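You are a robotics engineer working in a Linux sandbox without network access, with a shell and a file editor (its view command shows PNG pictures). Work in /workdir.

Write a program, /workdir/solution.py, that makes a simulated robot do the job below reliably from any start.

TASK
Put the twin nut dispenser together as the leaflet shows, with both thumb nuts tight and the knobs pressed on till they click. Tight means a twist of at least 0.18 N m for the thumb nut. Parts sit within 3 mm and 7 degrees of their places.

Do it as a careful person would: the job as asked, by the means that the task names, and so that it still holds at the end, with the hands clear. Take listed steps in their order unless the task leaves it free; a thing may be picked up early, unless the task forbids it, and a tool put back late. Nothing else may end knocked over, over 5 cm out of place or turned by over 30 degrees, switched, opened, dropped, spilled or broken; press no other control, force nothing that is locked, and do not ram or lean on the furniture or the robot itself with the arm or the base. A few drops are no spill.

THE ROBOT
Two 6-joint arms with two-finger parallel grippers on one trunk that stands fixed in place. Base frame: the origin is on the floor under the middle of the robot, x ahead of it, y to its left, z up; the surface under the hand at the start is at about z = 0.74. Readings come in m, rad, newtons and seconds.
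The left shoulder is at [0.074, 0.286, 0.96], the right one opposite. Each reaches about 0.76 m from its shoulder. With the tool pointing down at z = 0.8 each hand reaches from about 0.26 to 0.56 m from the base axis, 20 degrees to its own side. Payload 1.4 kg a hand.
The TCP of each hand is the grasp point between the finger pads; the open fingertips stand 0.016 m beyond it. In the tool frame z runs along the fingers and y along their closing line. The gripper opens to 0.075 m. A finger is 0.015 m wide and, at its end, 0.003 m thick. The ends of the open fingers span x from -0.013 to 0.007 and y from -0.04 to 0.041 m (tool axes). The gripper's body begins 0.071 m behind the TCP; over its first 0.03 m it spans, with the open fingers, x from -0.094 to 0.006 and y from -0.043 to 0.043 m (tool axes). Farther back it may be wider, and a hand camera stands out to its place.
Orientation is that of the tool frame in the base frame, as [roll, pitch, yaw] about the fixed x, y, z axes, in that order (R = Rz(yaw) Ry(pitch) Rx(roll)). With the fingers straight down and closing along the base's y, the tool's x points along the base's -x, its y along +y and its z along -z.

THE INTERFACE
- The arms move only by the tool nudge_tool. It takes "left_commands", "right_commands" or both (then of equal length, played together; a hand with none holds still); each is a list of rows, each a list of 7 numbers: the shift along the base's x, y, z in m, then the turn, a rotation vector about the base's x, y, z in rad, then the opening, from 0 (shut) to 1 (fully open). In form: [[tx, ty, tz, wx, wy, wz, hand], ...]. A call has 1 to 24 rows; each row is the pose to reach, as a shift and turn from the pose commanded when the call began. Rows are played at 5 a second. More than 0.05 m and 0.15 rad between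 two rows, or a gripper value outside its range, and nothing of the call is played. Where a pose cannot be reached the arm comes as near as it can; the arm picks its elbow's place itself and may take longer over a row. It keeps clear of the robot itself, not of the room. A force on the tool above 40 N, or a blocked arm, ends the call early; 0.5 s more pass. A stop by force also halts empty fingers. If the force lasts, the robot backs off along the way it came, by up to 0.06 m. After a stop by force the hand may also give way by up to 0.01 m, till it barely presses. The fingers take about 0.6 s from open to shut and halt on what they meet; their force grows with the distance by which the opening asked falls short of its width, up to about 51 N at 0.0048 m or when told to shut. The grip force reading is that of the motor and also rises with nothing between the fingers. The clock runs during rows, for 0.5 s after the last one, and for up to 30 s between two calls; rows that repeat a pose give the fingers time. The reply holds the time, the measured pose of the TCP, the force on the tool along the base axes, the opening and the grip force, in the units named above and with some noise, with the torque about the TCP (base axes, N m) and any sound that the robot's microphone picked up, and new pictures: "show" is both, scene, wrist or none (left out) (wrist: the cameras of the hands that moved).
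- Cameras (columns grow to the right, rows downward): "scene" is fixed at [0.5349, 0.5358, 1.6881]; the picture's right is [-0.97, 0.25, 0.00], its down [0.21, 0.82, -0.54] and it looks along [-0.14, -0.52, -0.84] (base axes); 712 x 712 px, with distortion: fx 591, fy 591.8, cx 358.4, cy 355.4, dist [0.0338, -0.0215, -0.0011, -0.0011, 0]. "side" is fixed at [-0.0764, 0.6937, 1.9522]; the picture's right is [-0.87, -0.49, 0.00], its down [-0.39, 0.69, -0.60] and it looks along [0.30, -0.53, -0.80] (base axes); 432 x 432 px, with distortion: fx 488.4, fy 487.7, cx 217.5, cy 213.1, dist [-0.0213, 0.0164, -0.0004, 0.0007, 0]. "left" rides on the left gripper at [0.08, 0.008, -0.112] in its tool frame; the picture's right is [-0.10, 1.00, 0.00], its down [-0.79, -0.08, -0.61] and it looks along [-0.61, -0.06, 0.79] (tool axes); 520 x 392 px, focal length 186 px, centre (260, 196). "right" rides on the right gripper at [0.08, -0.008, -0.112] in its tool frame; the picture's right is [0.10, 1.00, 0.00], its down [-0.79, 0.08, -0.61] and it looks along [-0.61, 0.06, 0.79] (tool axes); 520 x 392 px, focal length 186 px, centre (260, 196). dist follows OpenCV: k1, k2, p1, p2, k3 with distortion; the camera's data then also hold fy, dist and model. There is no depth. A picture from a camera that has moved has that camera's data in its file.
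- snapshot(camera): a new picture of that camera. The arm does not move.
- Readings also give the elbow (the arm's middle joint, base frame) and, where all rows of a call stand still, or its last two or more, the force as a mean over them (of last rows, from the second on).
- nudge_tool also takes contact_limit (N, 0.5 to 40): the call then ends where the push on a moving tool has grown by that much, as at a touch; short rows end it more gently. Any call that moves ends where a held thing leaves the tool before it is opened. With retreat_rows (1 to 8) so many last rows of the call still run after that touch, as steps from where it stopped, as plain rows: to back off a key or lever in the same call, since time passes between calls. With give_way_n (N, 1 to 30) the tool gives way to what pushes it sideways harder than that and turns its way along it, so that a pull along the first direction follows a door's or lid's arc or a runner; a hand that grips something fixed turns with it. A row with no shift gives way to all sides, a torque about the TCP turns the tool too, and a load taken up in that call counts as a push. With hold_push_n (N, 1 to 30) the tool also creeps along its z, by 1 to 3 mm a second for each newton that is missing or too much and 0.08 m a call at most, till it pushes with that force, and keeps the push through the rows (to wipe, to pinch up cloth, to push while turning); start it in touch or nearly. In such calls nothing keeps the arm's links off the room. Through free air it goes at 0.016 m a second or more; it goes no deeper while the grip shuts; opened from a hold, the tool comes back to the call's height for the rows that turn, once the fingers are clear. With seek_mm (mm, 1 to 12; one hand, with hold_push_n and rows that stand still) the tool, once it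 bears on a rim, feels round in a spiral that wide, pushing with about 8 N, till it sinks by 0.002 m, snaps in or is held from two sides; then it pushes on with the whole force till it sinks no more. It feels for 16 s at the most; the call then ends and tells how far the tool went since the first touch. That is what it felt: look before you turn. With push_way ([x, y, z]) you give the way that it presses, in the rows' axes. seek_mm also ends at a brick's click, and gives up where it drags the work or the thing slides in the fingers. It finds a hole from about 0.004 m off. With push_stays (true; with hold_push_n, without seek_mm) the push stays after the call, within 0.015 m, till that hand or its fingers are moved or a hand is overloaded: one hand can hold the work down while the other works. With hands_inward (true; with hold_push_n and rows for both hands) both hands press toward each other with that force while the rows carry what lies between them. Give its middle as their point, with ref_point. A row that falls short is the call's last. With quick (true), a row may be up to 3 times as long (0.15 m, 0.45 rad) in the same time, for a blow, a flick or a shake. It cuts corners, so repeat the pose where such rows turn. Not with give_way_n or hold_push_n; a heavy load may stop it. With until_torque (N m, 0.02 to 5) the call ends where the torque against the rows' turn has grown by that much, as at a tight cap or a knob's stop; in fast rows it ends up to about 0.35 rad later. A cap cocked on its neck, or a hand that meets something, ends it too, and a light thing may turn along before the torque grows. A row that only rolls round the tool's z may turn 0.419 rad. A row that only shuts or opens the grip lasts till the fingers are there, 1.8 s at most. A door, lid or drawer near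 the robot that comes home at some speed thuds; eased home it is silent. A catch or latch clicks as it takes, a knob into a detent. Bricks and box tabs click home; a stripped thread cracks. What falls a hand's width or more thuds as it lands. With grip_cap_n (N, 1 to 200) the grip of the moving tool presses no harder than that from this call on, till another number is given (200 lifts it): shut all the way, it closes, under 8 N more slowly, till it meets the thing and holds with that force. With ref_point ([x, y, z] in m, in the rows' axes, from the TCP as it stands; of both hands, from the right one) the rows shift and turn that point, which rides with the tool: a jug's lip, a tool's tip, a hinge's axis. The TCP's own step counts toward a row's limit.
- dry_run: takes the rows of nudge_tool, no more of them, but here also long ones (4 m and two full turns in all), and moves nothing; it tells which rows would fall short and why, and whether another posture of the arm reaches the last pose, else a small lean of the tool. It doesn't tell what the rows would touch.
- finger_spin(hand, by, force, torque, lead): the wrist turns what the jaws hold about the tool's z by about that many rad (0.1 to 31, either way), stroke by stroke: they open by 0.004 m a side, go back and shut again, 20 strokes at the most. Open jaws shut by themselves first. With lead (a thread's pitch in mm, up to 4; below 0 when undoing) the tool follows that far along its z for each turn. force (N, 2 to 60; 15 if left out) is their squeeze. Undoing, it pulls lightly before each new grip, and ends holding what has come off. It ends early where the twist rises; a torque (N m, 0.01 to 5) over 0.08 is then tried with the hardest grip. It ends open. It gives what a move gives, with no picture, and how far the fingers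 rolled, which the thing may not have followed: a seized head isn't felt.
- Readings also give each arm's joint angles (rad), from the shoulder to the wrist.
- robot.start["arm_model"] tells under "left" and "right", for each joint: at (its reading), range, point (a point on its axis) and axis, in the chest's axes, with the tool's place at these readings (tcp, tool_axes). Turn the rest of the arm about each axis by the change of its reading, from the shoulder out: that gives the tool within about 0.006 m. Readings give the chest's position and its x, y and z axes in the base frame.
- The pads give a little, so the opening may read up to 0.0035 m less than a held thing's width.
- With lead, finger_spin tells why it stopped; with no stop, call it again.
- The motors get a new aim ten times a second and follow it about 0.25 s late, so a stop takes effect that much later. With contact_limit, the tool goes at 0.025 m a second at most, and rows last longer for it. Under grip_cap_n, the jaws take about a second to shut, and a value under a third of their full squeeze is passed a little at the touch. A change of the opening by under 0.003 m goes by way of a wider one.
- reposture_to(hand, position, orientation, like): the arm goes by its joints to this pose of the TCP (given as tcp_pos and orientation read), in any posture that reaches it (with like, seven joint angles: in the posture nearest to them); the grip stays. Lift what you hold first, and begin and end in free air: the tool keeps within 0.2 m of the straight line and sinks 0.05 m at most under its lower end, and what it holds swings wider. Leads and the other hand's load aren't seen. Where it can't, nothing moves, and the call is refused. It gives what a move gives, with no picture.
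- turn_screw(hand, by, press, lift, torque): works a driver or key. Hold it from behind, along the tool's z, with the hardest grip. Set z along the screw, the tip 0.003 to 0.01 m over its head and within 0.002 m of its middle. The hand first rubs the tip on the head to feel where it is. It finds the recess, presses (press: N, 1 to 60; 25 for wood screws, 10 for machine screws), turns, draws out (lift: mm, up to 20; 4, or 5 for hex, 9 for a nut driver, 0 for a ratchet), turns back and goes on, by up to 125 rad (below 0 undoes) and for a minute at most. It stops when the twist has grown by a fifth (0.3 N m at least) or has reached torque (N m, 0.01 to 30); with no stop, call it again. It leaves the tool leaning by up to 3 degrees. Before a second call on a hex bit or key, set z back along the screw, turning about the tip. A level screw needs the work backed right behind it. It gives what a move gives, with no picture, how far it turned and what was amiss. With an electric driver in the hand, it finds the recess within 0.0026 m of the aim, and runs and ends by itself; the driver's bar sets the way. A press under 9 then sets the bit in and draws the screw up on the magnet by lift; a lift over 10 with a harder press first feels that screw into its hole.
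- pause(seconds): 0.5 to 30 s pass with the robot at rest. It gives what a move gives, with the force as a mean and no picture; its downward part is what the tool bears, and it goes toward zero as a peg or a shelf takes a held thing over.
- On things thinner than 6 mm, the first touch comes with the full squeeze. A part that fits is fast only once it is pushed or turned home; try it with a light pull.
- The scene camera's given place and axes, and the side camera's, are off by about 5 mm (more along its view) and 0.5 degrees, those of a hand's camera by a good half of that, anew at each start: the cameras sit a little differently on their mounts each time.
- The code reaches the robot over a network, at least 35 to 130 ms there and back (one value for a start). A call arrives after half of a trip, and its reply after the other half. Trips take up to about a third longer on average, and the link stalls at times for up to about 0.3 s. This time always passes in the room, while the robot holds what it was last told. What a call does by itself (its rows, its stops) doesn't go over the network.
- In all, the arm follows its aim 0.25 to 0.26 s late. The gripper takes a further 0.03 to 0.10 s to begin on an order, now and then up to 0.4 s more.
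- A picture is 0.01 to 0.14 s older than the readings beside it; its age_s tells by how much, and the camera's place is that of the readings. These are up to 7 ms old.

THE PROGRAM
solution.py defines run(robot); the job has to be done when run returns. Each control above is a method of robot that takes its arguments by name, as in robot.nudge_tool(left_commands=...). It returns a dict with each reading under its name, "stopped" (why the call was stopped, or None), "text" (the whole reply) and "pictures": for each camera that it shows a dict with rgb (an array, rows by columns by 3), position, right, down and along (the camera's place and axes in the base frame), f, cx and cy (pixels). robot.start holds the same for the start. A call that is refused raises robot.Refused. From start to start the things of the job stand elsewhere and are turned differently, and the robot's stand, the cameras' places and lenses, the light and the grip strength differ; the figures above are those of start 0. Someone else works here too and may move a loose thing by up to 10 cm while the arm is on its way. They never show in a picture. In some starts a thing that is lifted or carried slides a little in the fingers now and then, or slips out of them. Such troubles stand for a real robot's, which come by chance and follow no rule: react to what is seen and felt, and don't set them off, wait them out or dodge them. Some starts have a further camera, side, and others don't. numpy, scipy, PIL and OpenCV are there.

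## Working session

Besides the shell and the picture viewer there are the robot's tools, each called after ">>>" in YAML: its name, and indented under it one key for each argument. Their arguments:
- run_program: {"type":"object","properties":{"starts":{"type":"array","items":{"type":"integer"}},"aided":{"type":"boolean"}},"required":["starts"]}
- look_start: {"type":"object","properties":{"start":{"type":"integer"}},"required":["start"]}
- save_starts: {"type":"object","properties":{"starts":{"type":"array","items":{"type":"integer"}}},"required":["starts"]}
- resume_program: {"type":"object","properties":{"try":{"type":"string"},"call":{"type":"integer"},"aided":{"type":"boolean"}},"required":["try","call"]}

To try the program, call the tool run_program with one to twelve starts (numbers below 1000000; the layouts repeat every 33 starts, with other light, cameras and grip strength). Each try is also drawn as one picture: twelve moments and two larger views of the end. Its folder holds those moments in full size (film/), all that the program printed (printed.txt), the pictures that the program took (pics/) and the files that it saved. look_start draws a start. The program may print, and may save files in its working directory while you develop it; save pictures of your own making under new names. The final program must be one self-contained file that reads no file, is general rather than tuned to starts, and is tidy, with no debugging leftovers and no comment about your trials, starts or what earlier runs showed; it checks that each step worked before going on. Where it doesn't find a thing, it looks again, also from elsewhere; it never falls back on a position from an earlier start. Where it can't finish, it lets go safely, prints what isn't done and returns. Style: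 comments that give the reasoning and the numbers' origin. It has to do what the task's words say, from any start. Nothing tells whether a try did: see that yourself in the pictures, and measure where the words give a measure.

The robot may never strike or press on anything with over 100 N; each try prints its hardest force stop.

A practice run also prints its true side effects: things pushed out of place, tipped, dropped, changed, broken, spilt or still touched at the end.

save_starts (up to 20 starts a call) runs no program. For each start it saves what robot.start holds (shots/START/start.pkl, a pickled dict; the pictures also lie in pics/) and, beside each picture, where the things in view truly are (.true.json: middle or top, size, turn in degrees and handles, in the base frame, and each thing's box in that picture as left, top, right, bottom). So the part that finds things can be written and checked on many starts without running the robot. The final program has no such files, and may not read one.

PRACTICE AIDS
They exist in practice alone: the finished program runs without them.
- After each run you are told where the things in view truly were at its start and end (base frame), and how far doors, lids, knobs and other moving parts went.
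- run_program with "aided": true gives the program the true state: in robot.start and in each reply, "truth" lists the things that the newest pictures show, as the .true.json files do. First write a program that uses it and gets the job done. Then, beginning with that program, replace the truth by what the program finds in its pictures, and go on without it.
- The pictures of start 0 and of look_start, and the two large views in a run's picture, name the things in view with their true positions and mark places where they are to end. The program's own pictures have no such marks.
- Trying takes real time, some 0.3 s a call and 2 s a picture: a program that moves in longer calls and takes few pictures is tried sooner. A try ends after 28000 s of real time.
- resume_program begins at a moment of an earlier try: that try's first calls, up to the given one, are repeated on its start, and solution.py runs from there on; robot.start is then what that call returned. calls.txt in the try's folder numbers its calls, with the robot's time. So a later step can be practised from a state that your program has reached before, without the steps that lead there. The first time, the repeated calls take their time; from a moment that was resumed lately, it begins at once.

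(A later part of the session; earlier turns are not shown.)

```bash
cd /workdir; cat src/50_plan.py src/60_motion.py
```

```text
# ------------------------------------------------------------------ keeping clear

def skin(kind):
    """Points all over a part's boxes, 30 mm apart at the most."""
    return np.vstack([np.stack(np.meshgrid(*[np.linspace(a, b, 2 + int((b - a) / 0.03)) for a, b in box]), -1)
                      .reshape(-1, 3) for box in kind.boxes])


class Room:
    """All that one arm has to keep clear of: the table, the robot, and the bodies but for those left out."""

    def __init__(self, world, arm, without=(), extra=(), other_arm=True):
        self.arm = arm
        placed_kinds = [(b.kind, b.pose()) for b in world.bodies if b not in without and b.root() is not arm]
        boxes = [(T @ frame(box.mean(1)), np.diff(box)[:, 0] / 2, kind.period == 0)
                 for kind, T in [*placed_kinds, *extra] for box in kind.boxes]
        self.poses, self.halves, self.round = (np.array(x) for x in zip(*boxes))
        self.other = next(a.balls(a.q, a.width) for a in world.arms.values() if a is not arm) if other_arm else None

    def distance(self, points):
        """Distance of each point (last axis x, y, z) from the nearest body or the table."""
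        flat = points.reshape(-1, 3)
        least = flat[:, 2] - TABLE
        for T, half, is_round in zip(self.poses, self.halves, self.round):
            extent = abs(T[:3, :3]) @ half + 0.09
            near = np.flatnonzero(np.all(abs(flat - T[:3, 3]) < extent, axis=1))
            if len(near):
                local = (flat[near] - T[:3, 3]) @ T[:3, :3]
                gap = abs(local) - half
                if is_round:
                    gap = np.c_[np.hypot(local[:, 0], local[:, 1]) - half[0], gap[:, 2]]
                outside = np.linalg.norm(np.maximum(gap, 0), axis=1) + np.minimum(gap.max(1), 0)
                least[near] = np.minimum(least[near], outside)
        return least.reshape(points.shape[:-1])

    def clearance(self, q, width, load=None):
        """Free room round the arm at each of the readings q. load is a held part's kind and pose in the tool."""
        centres, radii = self.arm.balls(q, width)
        if load:
            points = apply(self.arm.tool(q) @ load[1], skin(load[0]))
            centres, radii = np.concatenate([centres, points], 1), np.r_[radii, np.zeros(points.shape[1])]
        free = self.distance(centres)
        for box in TRUNK.reshape(-1, 3, 2) * MM:
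            gap = np.maximum(abs(centres - box.mean(1)) - np.diff(box)[:, 0] / 2, 0)
            free = np.minimum(free, np.linalg.norm(gap, axis=2) - 0.01)
        free = (free - radii).min(1)
        if self.other:
            spots, sizes = (x[self.other[1] > 0.011] for x in self.other)
            squares = (centres ** 2).sum(2)[..., None] - 2 * centres @ spots.T + (spots ** 2).sum(1)
            free = np.minimum(free, (np.sqrt(np.maximum(squares, 0)) - sizes - radii[:, None]).min((1, 2)) - 0.015)
        return free


def strain(q, spare):
    """A cost that grows as an arm nears its full reach or a joint's end, and is infinite beyond."""
    margin = np.minimum(q - LIMITS[:, 0], LIMITS[:, 1] - q).min(-1)
    cost = 1.5 * ramp(spare, 0.05, 0.008) ** 2 + 3 * ramp(spare, 0.008, 0.003) + ramp(margin, 0.3, 0.06) ** 2
    cost += 0.08 * q[..., 5] ** 2 + 0.1 * (q[..., 4] - 1.57) ** 2
    return np.where((spare > 0.003) & (margin > 0.06) & (abs(q[..., 0]) < 1.9), cost, np.inf)


def posture_cost(room, poses, shifts, width):
    """The cost of working at each of the tool poses and at these shifts from them.
    Where nothing else will do, the margin round the links may be used up."""
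    q, spare = room.arm.solve(np.array([shifted(poses, shift) for shift in shifts]))
    cost = strain(q, spare).max(0)
    fit = np.flatnonzero(np.isfinite(cost))
    if len(fit):
        free = room.clearance(q[:, fit].reshape(-1, 6), width).reshape(len(shifts), -1).min(0)
        cost[fit] += np.where(free > -4 * MM, 1.5 * ramp(free, 8 * MM, 0) ** 2 + 6 * ramp(free, MM, -4 * MM), np.inf)
    return cost


def between(a, b, step=0.06):
    return np.linspace(a, b, 2 + int(abs(b - a).max() / step))


def route(room, start, goal, width, load=None):
    """Readings to pass on the way from start to goal: the shortest of some detours that keeps 25 mm clear,
    or as much as the two ends allow. Also gives by how much it falls short of that."""
    arm = room.arm

    def exits(q):
        T = arm.tool(q)
        back = T[:3, 2]
        shifts = [d * way for d in (0.04, 0.09, 0.16) for way in (EZ, -back, (EZ - back) * 0.7, -back * (1, 1, 0))]
        near, spare = arm.solve(np.array([shifted(T, shift) for shift in shifts]))
        raised = [q - (0, a, 0, 0, 0, 0) for a in (0.12, 0.25, 0.45)]
        folded = [np.r_[q[0], a, b, c, np.pi / 2, q[5] * k] for a, b, c in ((-0.2, 1.75, 1.1), (-0.6, 2.2, 1.0)) for k in (1, 0)]
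        return [q, *near[np.isfinite(strain(near, spare))], *raised, *folded]

    ends = arm.tool(np.array([start, goal]))[:, :3, 3]
    given = room.clearance(np.array([start, goal]), width, load)

    def shortfall(a, b):
        q = between(a, b)
        away = np.linalg.norm(arm.tool(q)[:, None, :3, 3] - ends, axis=2)
        needed = np.minimum(0.025, (given - 2 * MM + 0.2 * away).min(1))
        return max((needed - room.clearance(q, width, load)).max(), 0)

    def length(a, b):
        return np.max(abs(b - a) * (1.5, 1.5, 1.2, 1, 1, 1)) + 0.2 * norm(b - a)

    outs = [(q, shortfall(start, q)) for q in exits(start)]
    ins = [(q, shortfall(q, goal)) for q in exits(goal)]
    ways = sorted(((length(start, a) + length(a, b) + length(b, goal) + 300 * max(lack_a, lack_b), i, j)
                   for i, (a, lack_a) in enumerate(outs) for j, (b, lack_b) in enumerate(ins)))
    best = np.inf, None, None
    for cost, i, j in ways:
        if cost >= best[0]:
            break
        lack = shortfall(outs[i][0], ins[j][0])
        if cost + 300 * lack < best[0]:
            best = cost + 300 * lack, [outs[i][0], ins[j][0], goal], max(lack, outs[i][1], ins[j][1])
    return best[1:]


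# ------------------------------------------------------------------ grips

class Grip:
    """A way to hold a part: the fingers close to width round the point (x, y), with their tips at height tip
    (mm, the part's axes). The tool leans by tilt toward yaw, which is across the closing line."""

    def __init__(self, tip, width, tilt, yaw=90, x=0, y=0, gap=10, cost=0.0):
        lean = tilt * DEG
        below = 9 * np.cos(lean) + (7.4 if tilt > 0 else 3) * abs(np.sin(lean))
        self.T = at(x, y, tip + below) @ hinge(2, yaw * DEG) @ hinge(1, -lean) @ DOWN @ inverse(PINCH)
        self.width, self.opening = width * MM, min((width + 2 * gap) * MM, OPEN)
        self.ajar = min(self.opening, self.width + 0.012)
        self.tilt, self.cost = tilt, cost + ((tilt - 12) / 45) ** 2


def leaning(first, last, **how):
    return [Grip(tilt=tilt, **how) for tilt in range(first, last + 1, 6)]


LID_GRIPS = leaning(-6, 66, tip=13.5, width=35.2) + leaning(-6, 66, tip=13.5, width=13, yaw=0)
TICKET_GRIPS = (leaning(-30, 66, tip=24, width=54)
                + [g for yaw in (0, 180) for g in leaning(0, 66, tip=28, width=3.4, yaw=yaw, cost=0.5)])
TICKETS = RED_TICKET, GREEN_TICKET
GRIPS = {
    # The stand is held by the plate, once that is screwed on.
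    STAND: [g for yaw in (0, 180) for g in leaning(-12, 30, tip=POST_TOP - 4, width=54, yaw=yaw)]
    + [g for yaw in (90, -90) for g in leaning(-12, 30, tip=POST_TOP, width=62.4, yaw=yaw)],
    CUP: leaning(-6, 60, tip=27, width=54),
    # With a finger in each square hole, the plate hangs in balance and the camera sees both studs.
    PLATE: leaning(-6, 54, tip=2, width=62.4),
    NUT: leaning(0, 54, tip=3.5, width=24.6),
    HOUSING: leaning(-6, 66, tip=44, width=58)
    + [g for x in (-16, 16) for g in leaning(-6, 66, tip=44, width=48, yaw=0, x=x, cost=1)],
    # By the two upper vanes: the lower ones leave the fingers no room in the housing.
    WHEEL: leaning(-6, 54, tip=7, width=21.7, gap=8) + leaning(-6, 54, tip=7, width=21.7, gap=8, yaw=-90),
    # Unless the tool leans well over, the knob hides from the camera the shaft that it has to go on.
    KNOB: leaning(-30, 12, tip=3.5, width=28.5, cost=4) + leaning(18, 18, tip=3.5, width=28.5, cost=0.8)
    + leaning(24, 54, tip=3.5, width=28.5),
    HOPPER: leaning(-6, 78, tip=88, width=55.3, yaw=0)
    + leaning(-6, 66, tip=88, width=2.5, x=41.5, gap=12, cost=0.5) + leaning(-6, 66, tip=88, width=2.5, x=-41.5, gap=12, cost=0.5),
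    RED_LID: LID_GRIPS, GREEN_LID: LID_GRIPS, RED_TICKET: TICKET_GRIPS, GREEN_TICKET: TICKET_GRIPS}


def likenesses(kind):
    """The turns about its z that leave a part as it was."""
    return hinge(2, np.arange(0, 2 * np.pi - 0.01, kind.period or 15 * DEG))


def grip_costs(room, kind, pose, shift, release):
    """For each grip, the cost of holding a part at this pose and a shift from it, and the best of its like poses."""
    poses, grips = pose @ likenesses(kind), GRIPS[kind]
    costs = np.full((len(grips), len(poses)), np.inf)
    widths = np.array([g.ajar if release else g.opening for g in grips])
    for width in set(widths):
        rows = np.flatnonzero(widths == width)
        tools = np.array([poses @ grips[k].T for k in rows])
        costs[rows] = posture_cost(room, tools.reshape(-1, 4, 4), [0 * EZ, shift], width).reshape(len(rows), -1)
    return costs.min(1), poses[costs.argmin(1)]


# ------------------------------------------------------------------ carrying

HOVER = 0.018


class Seat:
    """Where a part belongs on its support, and how far (mm) it travels there after it could first touch.
    The support is a body, the seat of one, or None for the table."""

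    def __init__(self, kind, support, local, entry=0):
        self.kind, self.support, self.local, self.entry, self.body = kind, support, local, entry * MM, None

    @property
    def parent(self):
        return getattr(self.support, "body", None) or self.support

    def pose(self):
        return self.parent.pose() @ self.local if self.parent else self.local

    def offset(self, body):
        return step_of(inverse(self.pose()) @ body.pose())


def free_spots(world, body, taboo):
    """Places on the table with room for a body, spread before the two arms. taboo is a point and a distance
    to keep from it."""
    reach = np.linalg.norm(body.kind.mesh.points[:, :2], axis=1).max()
    x0, x1, y0, y1 = world.table
    front = max(x0, 0.19) + min(reach, 0.05) + 0.015
    grid = np.mgrid[front:0.6:0.015, max(y0 + 0.1, -0.6):min(y1 - 0.1, 0.6):0.015].reshape(2, -1).T
    others = np.vstack([apply(b.pose(), skin(b.kind))[:, :2] for b in world.bodies if b is not body])
    free = KDTree(others).query(grid)[0]
    if taboo:
        free = np.minimum(free, np.linalg.norm(grid - taboo[0][:2], axis=1) - taboo[1])
    spots = []
    for wish in (0.36, 0), (0.27, 0), (0.36, 0.16), (0.36, -0.16), (0.42, 0.35), (0.42, -0.35), (0.52, 0.2), (0.52, -0.2):
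        cost = np.linalg.norm(grid - wish, axis=1) / 0.1 + 2 * ramp(free - reach, 0.06, 0.012) + 99 * (free - reach < 0.012)
        if cost.min() < 9 and all(norm(grid[cost.argmin()] - spot) > 0.04 for spot in spots):
            spots.append(grid[cost.argmin()])
    return spots


class Carriage:
    """Plans how a part gets to its seat: by which arm and grip, and where it is put down to be taken anew."""

    def __init__(self, world, body, shunned=()):
        self.world, self.body, self.place = world, body, Seat(body.kind, None, body.pose())
        self.holds = [(arm, grip) for arm in world.arms.values() for grip in GRIPS[body.kind]]
        self.own = np.array([grip.cost + 0.4 * shunned.count((body, arm, grip)) for arm, grip in self.holds])
        self.taking, self.here = self.suppose().costs(self.place)

    def suppose(self, without=(), extra=()):
        """From now on the costs are those without some bodies, and with extra shapes."""
        self.rooms = [Room(self.world, arm, [self.body, *without], extra, other_arm=False) for arm in self.world.arms.values()]
        return self

    def costs(self, seat):
        """For each hold, the cost of taking the part from a seat or bringing it there, and its best like pose."""
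        pose, kind = seat.pose(), self.body.kind
        shift = (seat.entry + HOVER) * pose[:3, 2] if seat.parent else 0.035 * EZ
        costs, poses = (np.concatenate(x) for x in zip(*[grip_costs(r, kind, pose, shift, bool(seat.parent)) for r in self.rooms]))
        if any(norm(b.middle() - apply(pose, kind.middle)) < 0.012 for b in self.world.bodies if b is not self.body):
            costs += np.inf
        return costs, poses

    def ease(self, *seats):
        return sum(self.costs(seat)[0].min() for seat in seats)

    def direct(self, seat):
        return (self.taking + self.own + self.costs(seat)[0]).min()

    def stations(self, taboo=None):
        """Seats on the table."""
        kind = self.body.kind
        return [Seat(kind, None, planar(x, y, TABLE + kind.rest, yaw)) for x, y in free_spots(self.world, self.body, taboo)
                for yaw in np.arange(0, kind.period - 0.01 if kind.period else 0.1, 30 * DEG)]

    def first_leg(self, goals, detour=np.inf, stations=None):
        """The first leg of the best way to one of the goals: its cost, arm and grip, the like pose to take the part
        at, the one to bring it to, and that seat. detour is the cost of putting it down at a station on the way."""
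        seats, tables = list(goals), [self.costs(seat) for seat in goals]
        costs = np.array([table[0] for table in tables])
        # Of several goals, those are better that leave more ways to take the part again.
        onward = np.minimum(costs, 3).mean(1)
        onward -= onward.min()
        if (self.taking + self.own + costs).min() > detour + 0.5 and np.isfinite(self.taking).any():
            seats += self.stations() if stations is None else stations
            tables += [self.costs(seat) for seat in seats[len(goals):]]
            costs, onward = np.array([table[0] for table in tables]), np.r_[onward, [np.inf] * (len(seats) - len(goals))]
            for _ in range(3):
                onward = np.minimum(onward, detour + (costs + self.own + (costs + onward[:, None]).min(0)).min(1))
        total = self.taking + self.own + costs + onward[:, None]
        i, k = np.unravel_index(total.argmin(), total.shape)
        return total[i, k], *self.holds[k], self.here[k], tables[i][1][k], seats[i]


# ------------------------------------------------------------------ moving

# Commands stay inside the joints' ranges, and short of the straight elbow.
COMMANDS = np.maximum(LIMITS[:, 0] + 0.004, (-9, -9, 0.28, -9, -9, -9)), LIMITS[:, 1] - 0.004
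# The joints' turn (rad) in one row at the usual speed.
PACE = np.array([0.1, 0.1, 0.13, 0.16, 0.16, 0.16])
SUBSETS = [np.flatnonzero([k >> j & 1 for j in range(6)]) for k in range(1, 64)]


def row_lengths(arm, q, shift, turn):
    """The tool's steps between readings q, in rows that may shift and turn by so much."""
    tools = links(arm.side, q)[5]
    shifts = np.linalg.norm(np.diff(tools[:, :3, 3], axis=0), axis=1)
    turns = Rotation.from_matrix(tools[1:, :3, :3] @ tools[:-1, :3, :3].transpose(0, 2, 1)).magnitude()
    return np.maximum(shifts / shift, turns / turn)


class Trouble(Exception):
    """A step did not work out."""


class Mover:
    """Moves the arms through readings, and keeps the world's picture up to date."""

    def __init__(self, robot, world):
        self.robot, self.world = robot, world
        self.reply, self.pictures, self.heard = robot.start, dict(robot.start["pictures"]), ""

    def send(self, commands, openings, **options):
        """One call that plays joint commands and openings, both given arm by arm."""
        rows = {arm.name + "_commands": self.rows(arm, commands[arm], openings[arm]).tolist() for arm in commands}
        self.reply = self.robot.nudge_tool(**rows, **options)
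        self.world.read(self.reply)
        self.pictures = dict(self.reply.get("pictures") or {})
        self.heard += str(self.reply.get("heard", ""))
        for arm in commands:
            arm.command, arm.opening = commands[arm][-1], openings[arm][-1]
        if self.reply["stopped"] or "out of reach" in self.reply["text"]:
            self.world.read(self.robot.pause(seconds=0.5))
            for arm in commands:
                arm.command, arm.astray = arm.q + arm.sag, True
            raise Trouble(self.reply["stopped"] or "the arm fell short")
        if any(arm.held and not arm.holds() for arm in commands):
            raise Trouble("the fingers are empty")

    @staticmethod
    def rows(arm, commands, openings):
        tools = links(arm.side, np.vstack([arm.command, *commands]))[5]
        steps = np.array([difference(T, tools[0]) for T in tools])
        for before, step in zip(steps, steps[1:]):
            # Past half a turn, the rotation vector has to grow on instead of flipping over.
            if before[3:] @ step[3:] < -4:
                step[3:] *= 1 - 2 * np.pi / norm(step[3:])
        return np.c_[steps[1:], np.clip(np.asarray(openings) / OPEN, 0, 1)]

    def play(self, arm, commands, openings=None, show="none", **options):
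        """Plays joint commands, in as many calls as they need."""
        scale = 3 if options.get("quick") else 1
        openings = np.broadcast_to(arm.opening if openings is None else openings, len(commands))
        commands = np.vstack([arm.command, *np.clip(commands, *COMMANDS)])
        parts = np.ceil(row_lengths(arm, commands, 0.048 * scale, 0.146 * scale) + 1e-9).astype(int)
        commands = np.vstack([np.linspace(a, b, n + 1)[1:] for a, b, n in zip(commands, commands[1:], parts)])
        openings = np.repeat(openings, parts)
        while len(commands):
            # Rotation vectors lie the farther apart the longer they are.
            turns = self.rows(arm, commands[:24], openings[:24])[:, 3:6]
            long = np.linalg.norm(np.diff(turns, axis=0), axis=1) > 0.149 * scale
            count = long.argmax() + 1 if long.any() else len(turns)
            if 8 < count < len(commands) < count + 3:
                count -= 3
            self.send({arm: commands[:count]}, {arm: openings[:count]}, show=show if count == len(commands) else "none", **options)
            commands, openings = commands[count:], openings[count:]

    @staticmethod
    def paced(arm, stations, speed):
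        """Readings row by row along straight lines between the stations; speed is a share of the most allowed."""
        fine = np.vstack([between(a, b, 0.02) for a, b in zip(stations, stations[1:])])
        steps = np.maximum(row_lengths(arm, fine, 0.036, 0.105), (abs(np.diff(fine, axis=0)) / PACE).max(1))
        time = np.r_[0, np.cumsum(steps / speed + 1e-9)]
        # The first and the last row are the shorter, to ease the arm in and out.
        count = int(np.ceil(time[-1] + (time[-1] > 1.5)))
        weights = np.ones(count)
        weights[[0, -1]] = 0.5 if count > 2 else 1
        ticks = np.cumsum(weights) / weights.sum() * time[-1]
        return np.array([np.interp(ticks, time, joint) for joint in fine.T]).T

    @staticmethod
    def led(arm, path):
        """Commands for a path of readings: each joint's leads by its friction, in the way that it has to go."""
        commands, place = [], arm.q.copy()
        for q in path:
            moving = abs(q - place) > 1.5e-3
            commands.append(np.where(moving, q + np.sign(q - place) * arm.band, place) + arm.sag + arm.load)
            place = np.where(moving, q, place)
        return np.array(commands)

    @staticmethod
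    def learn(arm, ways):
        """A joint that came to rest in free air, going one way, shows its sag plus or minus its friction."""
        for j in np.flatnonzero(ways):
            h = np.array([1, ways[j]])
            P = arm.doubt[j] + np.diag([(0.12 * BAND[j]) ** 2, (0.08 * BAND[j]) ** 2])
            gain = P @ h / (h @ P @ h + SCATTER[j] ** 2)
            miss = np.clip(arm.command[j] - arm.q[j] - arm.sag[j] - ways[j] * arm.band[j], -2 * BAND[j], 2 * BAND[j])
            arm.sag[j] = np.clip(arm.sag[j] + gain[0] * miss, -0.06, 0.06)
            arm.band[j] = np.clip(arm.band[j] + gain[1] * miss, 0.5 * BAND[j], 1.8 * BAND[j])
            arm.doubt[j] = P - np.outer(gain, h @ P)

    def follow(self, arm, stations, speed=1.0, free=True, **options):
        path = np.vstack([arm.q, self.paced(arm, [arm.q, *stations], speed)])
        commands = self.led(arm, path[1:])
        # A picture is a little older than the readings, so the arm has to be at rest before it.
        self.play(arm, np.vstack([commands, commands[-1]]) if "show" in options else commands, **options)
        last = path[-1] - path[-2]
        self.learn(arm, free * np.sign(last) * (abs(last) > 1.5e-3))

    def regain(self, arm):
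        """Finds the commanded pose again: joints that have all just moved trail it by their friction."""
        arm.unlearn()
        ways = np.sign(LIMITS.mean(1) - arm.q)
        self.play(arm, arm.command + np.outer((0.03, 0.06, 0.08), ways))
        arm.command = arm.q + ways * BAND

    def line(self, arm, *goals, speed=0.4, **options):
        """Takes the tool straight through true poses."""
        poses = [nudged(a, difference(b, a) * t) for a, b in zip([arm.pose(), *goals], goals) for t in np.linspace(0.2, 1, 5)]
        self.follow(arm, np.clip(arm.solve(np.array(poses))[0], *COMMANDS), speed, **options)

    def steer(self, arm, goal, held, slack, stroke=None, gap=0.0, tries=4):
        """Takes a pose that rides on the tool (held) to within slack of a goal; tells how far from it that was.

        A joint that moves stops a little off its aim, so only those joints move that mend more than they spoil.
        With a stroke (joint turns), it is the end of that stroke that counts, and the pose waits a gap above it."""
        first = None
        for _ in range(tries):
            pose = arm.pose() @ held
            J, M = arm.steering(pose), np.eye(6)
            if stroke is not None:
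                M[:, 2] = -(J @ stroke) / (J @ stroke)[2]
                M[2, 2] = 1
            miss = M @ step_of(inverse(goal) @ pose) - (0, 0, gap, 0, 0, 0)
            first = norm(miss[:3]) if first is None else first
            miss, J = miss / slack, M @ J / slack[:, None]
            best, change = miss @ miss - 0.5, np.zeros(6)
            for joints in SUBSETS:
                A = J[:, joints]
                turn = np.linalg.solve(A.T @ A + np.eye(len(joints)) * 60, -A.T @ miss)
                cost = np.sum((miss + A @ turn) ** 2) + np.sum((A * SCATTER[joints]) ** 2) + 60 * turn @ turn
                if cost < best:
                    best, change = cost, turn @ np.eye(6)[joints]
            if miss @ miss < 1.5 or abs(change).max() < 1.5e-3:
                break
            self.follow(arm, [arm.q + change], 0.3)
        return first

    def travel(self, arm, goal, opening=None, **options):
        """Takes the tool to a true pose, round all that stands in the way."""
        load = (arm.held.kind, arm.held.local) if arm.held else None
        stations, lack = route(Room(self.world, arm), arm.q, arm.solve(goal)[0], max(arm.width, opening or 0), load)
        if lack > 0.012:
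            raise Trouble("no free way for the %s arm" % arm.name)
        self.follow(arm, stations, openings=opening, **options)

    def withdraw(self, arm, distance=0.045, **options):
        """Takes the open fingers away from what they held, along the clearest line."""
        T, room = arm.pose(), Room(self.world, arm)
        ways = [way / norm(way) for way in (EZ, EZ - T[:3, 2], -T[:3, 2], 0.01 * EZ - T[:3, 2] * (1, 1, 0))]

        def worth(way):
            q, spare = arm.solve(np.array([shifted(T, t * distance * way) for t in (0.2, 0.4, 0.7, 1)]))
            return np.minimum(room.clearance(q, arm.width), 0.01).sum() - 0.02 * min(strain(q, spare).max() / 4, 1)

        self.line(arm, shifted(T, distance * max(ways, key=worth)), speed=0.5, **options)

    def both(self, goals, **options):
        """Takes the two empty hands straight to their goals, high over the table."""
        ends = {arm: angles(arm.side, goal)[0] for arm, goal in zip(self.world.arms.values(), goals)}
        count = max(len(self.paced(arm, [arm.q, q], 1)) for arm, q in ends.items())
        commands = {arm: self.led(arm, np.linspace(arm.q, q, count + 1)[1:]) for arm, q in ends.items()}
        for rows in np.array_split(np.arange(count), 1 + count // 22):
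            self.send({arm: commands[arm][rows] for arm in ends}, {arm: [OPEN] * len(rows) for arm in ends},
                      **(options if rows[-1] == count - 1 else {"show": "none"}))

    def fingers(self, arm, opening, **options):
        self.play(arm, [arm.command], opening, **options)
```

```bash
cd /workdir; cat src/65_eyes.py src/70_hands.py
```

```text
# ------------------------------------------------------------------ looking

def polar(arm, azimuth, radius, height, tilt):
    """A tool pose in front of an arm's foot; the azimuth (degrees) counts away from the other arm."""
    return (frame(arm.foot * (1, 1, 0)) @ hinge(2, -arm.side * azimuth * DEG) @ frame((radius, 0, height))
            @ hinge(1, -tilt * DEG) @ DOWN)


# From these poses the hands' cameras cover the table, and pass 0.1 m above the tallest part.
SURVEY = [(-45, 0.30, 1.0, 0), (-15, 0.36, 1.02, 12), (10, 0.24, 0.98, -5), (30, 0.36, 1.02, 12), (60, 0.30, 1.0, 0)]
PARK = 35, 0.2, 1.05, 10


class Eyes(Mover):
    def look(self, camera, *watched, fingers=False):
        """Takes in the last reply's picture from this camera, or else a new one."""
        picture = self.pictures.pop(camera, None) or self.robot.snapshot(camera=camera)["pictures"][camera]
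        self.view, seen = self.world.absorb(camera, picture, watched, fingers)
        return seen

    def park(self, *arms):
        for arm in arms:
            if norm(arm.pose()[:3, 3] - polar(arm, *PARK)[:3, 3]) > 0.05:
                self.travel(arm, polar(arm, *PARK))

    def use(self, arm):
        """Gets the other arm out of the way."""
        self.park(*[other for other in self.world.arms.values() if other is not arm])

    def overview(self, least):
        """Searches the pictures of the fixed cameras."""
        for camera in "scene", "side":
            if camera in self.robot.start["pictures"]:
                self.look(camera)
                self.world.discover(self.view, least)

    def tour(self, least, done=lambda: False):
        """Searches the table with both hands' cameras."""
        arms = self.world.arms
        for poses in zip(SURVEY, SURVEY[::-1]):
            if not done():
                self.both([polar(arm, *pose) for arm, pose in zip(arms.values(), poses)], show="wrist")
                for name in arms:
                    self.look(name, fingers=True)
                    self.world.discover(self.view, least)

    def inspect(self, point, least):
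        """Searches round a point of the table from close by."""
        arm = min(self.world.arms.values(), key=lambda a: norm((point - a.foot)[:2]))
        x, y, _ = point - arm.foot
        self.use(arm)
        # The camera looks 37 degrees ahead of the fingers.
        pose = polar(arm, np.clip(-arm.side * np.arctan2(y, x) / DEG, -80, 80), np.clip(np.hypot(x, y) - 0.12, 0.2, 0.44), 0.94, 0)
        room = Room(self.world, arm)
        for rise in 0, 0.05, 0.1:
            if room.clearance(arm.solve(shifted(pose, rise * EZ)[None])[0], OPEN)[0] > 0.03:
                self.travel(arm, shifted(pose, rise * EZ), OPEN, show="wrist")
                self.look(arm.name)
                self.world.discover(self.view, least)
                break

    def survey(self):
        """The first look round: it finds the kit, and shows how the arms and cameras differ from their readings."""
        world = self.world
        self.overview(0.55)
        for name in world.arms:
            self.look(name, fingers=True)
        self.both([polar(arm, *PARK) for arm in world.arms.values()], show="scene")
        self.overview(0.55)
        self.tour(0.55)
        for body in world.missing(world.SURE):
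            if 0 < body.trust <= world.SURE and body.kind not in SCENERY:
                self.inspect(body.middle(), 0.55)
        self.locate(world.missing())

    def locate(self, bodies):
        """Looks until these bodies are found: where they were last, from the fixed cameras, then all over."""
        world = self.world

        def lost():
            return [body.root() for body in bodies if not body.root().trust]

        for least in 0.55, 0.42, 0.3:
            for body in lost():
                if body in lost() and body.middle()[2] > TABLE / 2:
                    self.inspect(body.middle(), least)
            if lost():
                self.park(*world.arms.values())
                self.overview(least)
                self.tour(least, lambda: not lost())
        if [body for body in lost() if body.kind is not LEAFLET]:
            raise Trouble("cannot find the " + lost()[0].kind.name)


# ------------------------------------------------------------------ taking and placing parts

# For each part: the squeeze (N), and how near (mm, along its x and y) it is brought to its seat before it is
# let in. That is a little under half of what the seat and its chamfers catch.
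HANDLING = {STAND: (200,), CUP: (15, 1.0, 1.0), PLATE: (38, 0.8, 0.8), NUT: (30, 0.7, 0.7), HOUSING: (25, 1.2, 1.2),
            WHEEL: (18, 1.4, 0.8), KNOB: (38, 0.8, 0.8), HOPPER: (25, 1.1, 1.1), RED_LID: (25, 1.2, 1.2),
            GREEN_LID: (25, 1.2, 1.2), RED_TICKET: (10, 0.7, 0.9), GREEN_TICKET: (10, 0.7, 0.9)}
GAP = 4 * MM


class Hands(Eyes):
    def approach(self, arm, body, grip):
        """Brings the open fingers round a part, having seen from just above it that it is still there."""
        def above(margin):
            T = body.pose() @ grip.T
            top = apply(body.pose(), body.kind.mesh.points)[:, 2].max()
            return shifted(T, (max(top - apply(T, (0, 0, 0.016))[2], 0) + margin) * EZ)

        self.use(arm)
        expected, lost = body.middle(), self.world.missing()
        self.travel(arm, above(0.025), grip.opening, show="wrist")
        if self.look(arm.name, body).get(body, 1) < 0.4 and not body.parent:
            body.trust = 0
        if self.world.missing() != lost:
            self.world.discover(self.view, 0.55)
            raise Trouble("something has been moved")
        if self.world.review(self.view, body) or norm(body.middle() - expected) > 0.02:
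            raise Trouble("the %s lies otherwise than it seemed" % body.kind.name)
        self.line(arm, above(0.008), body.pose() @ grip.T)
        self.steer(arm, body.pose() @ grip.T, np.eye(4), spread((2, 3, 1.8), 3), tries=3)
        if norm((body.pose() @ grip.T - arm.pose())[:3, 3]) > 8 * MM:
            self.withdraw(arm)
            arm.astray = True
            raise Trouble("the fingers do not get round the " + body.kind.name)

    def shut(self, arm, body, grip):
        self.fingers(arm, 0, grip_cap_n=HANDLING[body.kind][0])
        if abs(arm.width - grip.width) > min(4 * MM, 0.6 * grip.width):
            self.world.stir(body)
            raise Trouble("the fingers missed the " + body.kind.name)

    def pick(self, arm, body, grip):
        self.approach(arm, body, grip)
        self.shut(arm, body, grip)
        body.source = body.parent and Seat(body.kind, body.parent, body.local, 10)
        self.world.take(arm, body, grip)
        self.line(arm, shifted(arm.pose(), 0.035 * EZ), show="wrist")
        self.watch(arm, 0.2)

    def watch(self, arm, slide, *others):
        """Looks at the held part, which may have slid a little."""
        self.world.stir(arm.held, slide)
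        return self.look(arm.name, arm.held, *others).get(arm.held, 1)

    def let_go(self, arm, opening):
        """Opens the fingers once the arm has stopped pushing."""
        arm.held, arm.load = None, np.zeros(6)
        self.play(arm, [arm.q + arm.sag] * 2, [0, opening])

    def put_down(self, arm, pose):
        body = arm.held
        self.travel(arm, shifted(pose, 0.025 * EZ) @ inverse(body.local), show="wrist")
        self.watch(arm, 0.3)
        self.line(arm, shifted(pose, -3 * MM * EZ) @ inverse(body.local), speed=0.25, free=False)
        place = shifted(pose, (body.pose() - pose)[:3, 3] * (1, 1, 0))
        self.let_go(arm, arm.grip.ajar)
        self.world.lay(body, place, 3, 3)
        body.trust = self.world.SURE
        self.withdraw(arm, show="wrist")
        self.look(arm.name, body)

    @staticmethod
    def aim(arm, seat, height):
        """The tool's pose that holds its part this far out of the seat."""
        return seat.pose() @ frame(height * EZ) @ inverse(arm.held.local)

    @staticmethod
    def stroke(arm):
        """The joints' turns that take the held part a metre along its z. Upward, the shoulder does it alone:
        what the other joints have been steered to is then kept."""
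        pose = arm.held.pose()
        J = arm.steering(pose)
        return np.eye(6)[1] / J[2, 1] if pose[2, 2] > 0.7 else np.linalg.solve(J, np.eye(6)[2])

    def line_up(self, arm, seat, aside):
        """Brings the held part to just before its seat, by eye. One camera judges distance worst, so after
        a miss the part is brought aside (mm) along the line of sight."""
        kind = seat.kind
        _, x, y = HANDLING[kind]
        size = kind.radius / MM
        slack = spread((x, y, 1.8), np.array([min(1.5 / size, 0.035)] * 2 + [1.2 * y / size if kind.period else 0.3]) / DEG)
        sight = apply(inverse(seat.pose()), self.world.cameras[arm.name].pose()[:3, 3]) * (1, 1, 0)
        mouth = frame(seat.entry * EZ + aside * MM * sight / norm(sight) * (x, y, 0))
        self.line(arm, self.aim(arm, seat, seat.entry + GAP + 2 * MM), speed=0.3)
        self.steer(arm, seat.pose() @ mouth, arm.held.local, 2 * slack, self.stroke(arm), GAP, 2)
        for _ in range(3):
            self.watch(arm, 0.12, seat.parent)
            if self.steer(arm, seat.pose() @ mouth, arm.held.local, slack, self.stroke(arm), GAP, 6) < 4 * MM:
                break

    def rub(self, arm, push):
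        """Pushes the held part in with this force (N), while a force that is just enough to stir the wrist circles
        round it: so it slides down a chamfer."""
        t = np.arange(13)
        side = np.interp(t, (0, 10, 12), (0.9, 1.7, 0))
        twist = 0.2 * np.sin(1.9 * t) * (t < 11) * (arm.held.kind.period > 0)
        loads = np.c_[side * np.cos(1.2 * t), side * np.sin(1.2 * t), np.full(13, -push), np.zeros((13, 2)), twist]
        lead = -0.6 * np.sign(self.stroke(arm)) * (abs(self.stroke(arm)) > 0.7) * arm.band
        self.play(arm, arm.q + arm.sag + lead + loads @ arm.steering(arm.held.pose()) / STIFFNESS)

    def enter(self, arm, seat):
        """Lets the part into the mouth of its seat, and feels for it if the part comes down on the rim."""
        def entered():
            return seat.offset(arm.held)[2] < seat.entry - 3.5 * MM

        self.follow(arm, [arm.q + self.stroke(arm) * (seat.entry - seat.offset(arm.held)[2] - 6 * MM)], 0.12, free=False)
        if not entered():
            self.rub(arm, 3)
        return entered()

    def sink(self, arm, seat):
        """Takes a part that has entered to the bottom of its seat."""
        for shake in False, True:
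            if shake:
                self.rub(arm, 3.5)
            self.line(arm, self.aim(arm, seat, -3 * MM), speed=0.25, free=False, show="wrist")
            self.watch(arm, 0.3, seat.parent)
            offset = seat.offset(arm.held)
            if offset[2] < 3.5 * MM:
                break
        # What is this far in and upright will drop the rest of the way.
        return offset[2] < max(3.5 * MM, seat.entry - 0.014) and norm(offset[:2]) < 5 * MM

    def press(self, arm, seat):
        """Presses a knob along its shaft till it clicks. That takes some 4 N; from about 9 N on the stand would tip.

        The wheel has 5 mm of play, so a knob that stops farther out than that has met the shaft's end."""
        force, rubbed = 2, False
        for _ in range(12):
            before = seat.offset(arm.held)[2]
            ahead = self.led(arm, [arm.q - 2 * MM * self.stroke(arm)])[0] - force * arm.steering(arm.held.pose())[2] / STIFFNESS
            self.play(arm, [(arm.command + ahead) / 2, ahead, ahead])
            depth = seat.offset(arm.held)[2]
            stuck = before - depth < 1.2 * MM
            if "snap" in self.heard or force > 7.5 or depth < -0.011 or (stuck and rubbed and depth > 4 * MM):
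                break
            if stuck and depth > 4 * MM:
                self.rub(arm, 3)
                rubbed = True
            elif stuck:
                force += 1.5
        return "snap" in self.heard

    def insert(self, arm, seat):
        body, self.heard = arm.held, ""
        self.travel(arm, self.aim(arm, seat, seat.entry + HOVER), show="wrist")
        self.watch(arm, 0.25, seat.parent)
        for aside in 0, 1.4, -1.4, 0, 3, -3:
            if not self.world.stand.trust:
                raise Trouble("the stand has been moved")
            self.line_up(arm, seat, aside)
            if self.enter(arm, seat) and (self.press if seat.kind is KNOB else self.sink)(arm, seat):
                break
            out = seat.entry + 0.012 - seat.offset(body)[2]
            self.line(arm, shifted(arm.pose(), out * seat.pose()[:3, 2]), speed=0.3, show="wrist")
            self.world.stir(seat.parent, 0.2)
            self.watch(arm, 0.6, seat.parent)
        else:
            raise Trouble("the %s does not go in" % seat.kind.name)
        self.let_go(arm, arm.grip.ajar)
        body.parent, body.local = seat.parent, seat.local
        self.world.belief.forget(body, spread(1.5, (2, 8, 2) if seat.kind is WHEEL else 2))
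        self.withdraw(arm, show="both")

    def sweep(self, nut):
        """The arm, grip and stretch of yaws that turn a nut the farthest in one stroke, clockwise from above."""
        best, yaws = (0.5,), -np.arange(48) * 15 * DEG
        for arm in self.world.arms.values():
            room = Room(self.world, arm, [nut], other_arm=False)
            for grip in GRIPS[NUT]:
                poses = nut.pose() @ hinge(2, yaws) @ grip.T
                costs = np.tile(posture_cost(room, poses[:24], [0 * EZ, 0.035 * EZ], grip.opening), 2)
                onward = (costs[1:] < 2.5) & (abs(np.diff(arm.solve(poses)[0], axis=0)).max(1) < 0.5)
                for first in np.flatnonzero(costs[:24] < 2.5):
                    steps = np.argmin(np.r_[onward[first:first + 14], False])
                    worth = steps - grip.tilt / 12 - costs[first:first + steps + 1].mean()
                    if steps > 1 and worth + 9 > best[0]:
                        best = worth + 9, arm, grip, yaws[first], steps * 15 * DEG
        if len(best) == 1:
            raise Trouble("no room to turn the thumb nut")
        return best[1:]

    def swing(self, arm, nut, grip, start, end, speed, rise=0.0):
        """Commands that take the tool round a nut from one yaw to another, in an arch that rises so high."""
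        turns = hinge(2, np.linspace(start, end, 15))
        turns[1:-1, 2, 3] = rise
        path = self.paced(arm, arm.solve(nut.pose() @ turns @ grip.T)[0], speed)
        return self.led(arm, [*path, path[-1]])

    def tighten(self, nut, bottom):
        """Screws a nut down its 6 turns of 1 mm. At the end the pads slip on it, at about 0.4 N m: that is twice
        the twist asked for, and too little to turn the stand. The joints' friction reads as up to 0.16 N m.

        Slipping pads soon roll off the nut, so the last turns go bit by bit, and the twist is read after each."""
        arm, grip, first, span = self.sweep(nut)
        self.world.belief.attach(nut, nut.parent, nut.pose() @ hinge(2, first))
        self.approach(arm, nut, grip)
        left = bottom.offset(nut)[2] / MM
        while True:
            self.shut(arm, nut, grip)
            near = left - span / (2 * np.pi) < 0.5
            yaws = -np.r_[0, np.linspace(20 * DEG, span, int(span / (45 * DEG)) + 1)] if near else (0, -span)
            for start, end in zip(yaws, yaws[1:]):
                self.play(arm, self.swing(arm, nut, grip, start, end, 1.6 if near else 2.1), quick=True)
                left -= (start - end) / (2 * np.pi)
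                twist = self.reply[arm.name + "_moment"][2]
                if twist > 0.19:
                    break
            nut.local[2, 3] = bottom.local[2, 3] + max(left, 0) * MM
            # The proof is a high twist at the very start of a new grip.
            tight = near and start == 0 and twist > 0.27
            if tight or left < -2.5:
                break
            self.play(arm, [arm.command, *self.swing(arm, nut, grip, end, 0, 2.7, 4 * MM)], grip.opening, quick=True)
            self.steer(arm, nut.pose() @ grip.T, np.eye(4), spread((2.5, 3, 2.2), 4), tries=2)
        self.let_go(arm, grip.opening)
        self.world.stir(self.world.stand, 0.15)
        self.world.belief.loosen(nut, spread((0, 0, 2), 0))
        self.withdraw(arm, show="both")
        self.look(arm.name, self.world.stand)
        return tight

    def grasp_for(self, poses):
        """The arm and grip that can follow the stand through the most of these poses, and through how many."""
        stand, best = self.world.stand, (-np.inf, None, None, 0)
        for arm in self.world.arms.values():
            room = Room(self.world, arm, [b for b in self.world.bodies if b.root() is stand], other_arm=False)
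            for grip in GRIPS[STAND]:
                costs = posture_cost(room, poses @ grip.T, [0 * EZ, 0.045 * EZ], grip.opening)
                smooth = abs(np.diff(arm.solve(poses @ grip.T)[0], axis=0)).max(1) < 0.4
                count = np.argmin(np.r_[(costs < 2) & np.r_[True, smooth], False])
                if count > 1 and count - abs(grip.tilt) / 6 - costs[:count].mean() > best[0]:
                    best = count - abs(grip.tilt) / 6 - costs[:count].mean(), arm, grip, count
        if not best[1]:
            raise Trouble("no grip can turn the stand")
        return best[1:]

    def twirl(self, poses):
        """Slides the stand through as many of these poses as one grip allows. It weighs over 2 kg, too much to carry,
        so the hand takes 12 N of that off the table and leads by the friction that is left."""
        stand, flat = self.world.stand, [0, 1, 5]
        arm, grip, count = self.grasp_for(poses)
        self.approach(arm, stand, grip)
        self.shut(arm, stand, grip)
        hold = inverse(stand.pose()) @ arm.pose()
        wrench = np.array([0, 0, 12, 0, 0, np.sign(difference(poses[1], poses[0])[5])], float)
        for piece in np.array_split(poses[1:count], count // 2):
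            path, J = arm.solve(piece @ hold)[0], arm.steering(frame(stand.pose()[:3, 3]))
            arm.load = wrench @ J / STIFFNESS
            self.follow(arm, path, 0.6, free=False)
            wrench[flat] += 0.6 * np.linalg.solve(J[flat] / STIFFNESS @ J[flat].T, J[flat] @ (path[-1] - arm.q))
            pose = arm.pose() @ inverse(hold)
            self.world.lay(stand, planar(*pose[:2, 3], TABLE, yaw_of(pose)), 6, 5)
        self.play(arm, np.linspace(arm.command, arm.q + arm.sag, 5))
        self.let_go(arm, grip.opening)
        self.withdraw(arm, show="both")
        self.look(arm.name, stand)
        self.look("scene", stand)
```

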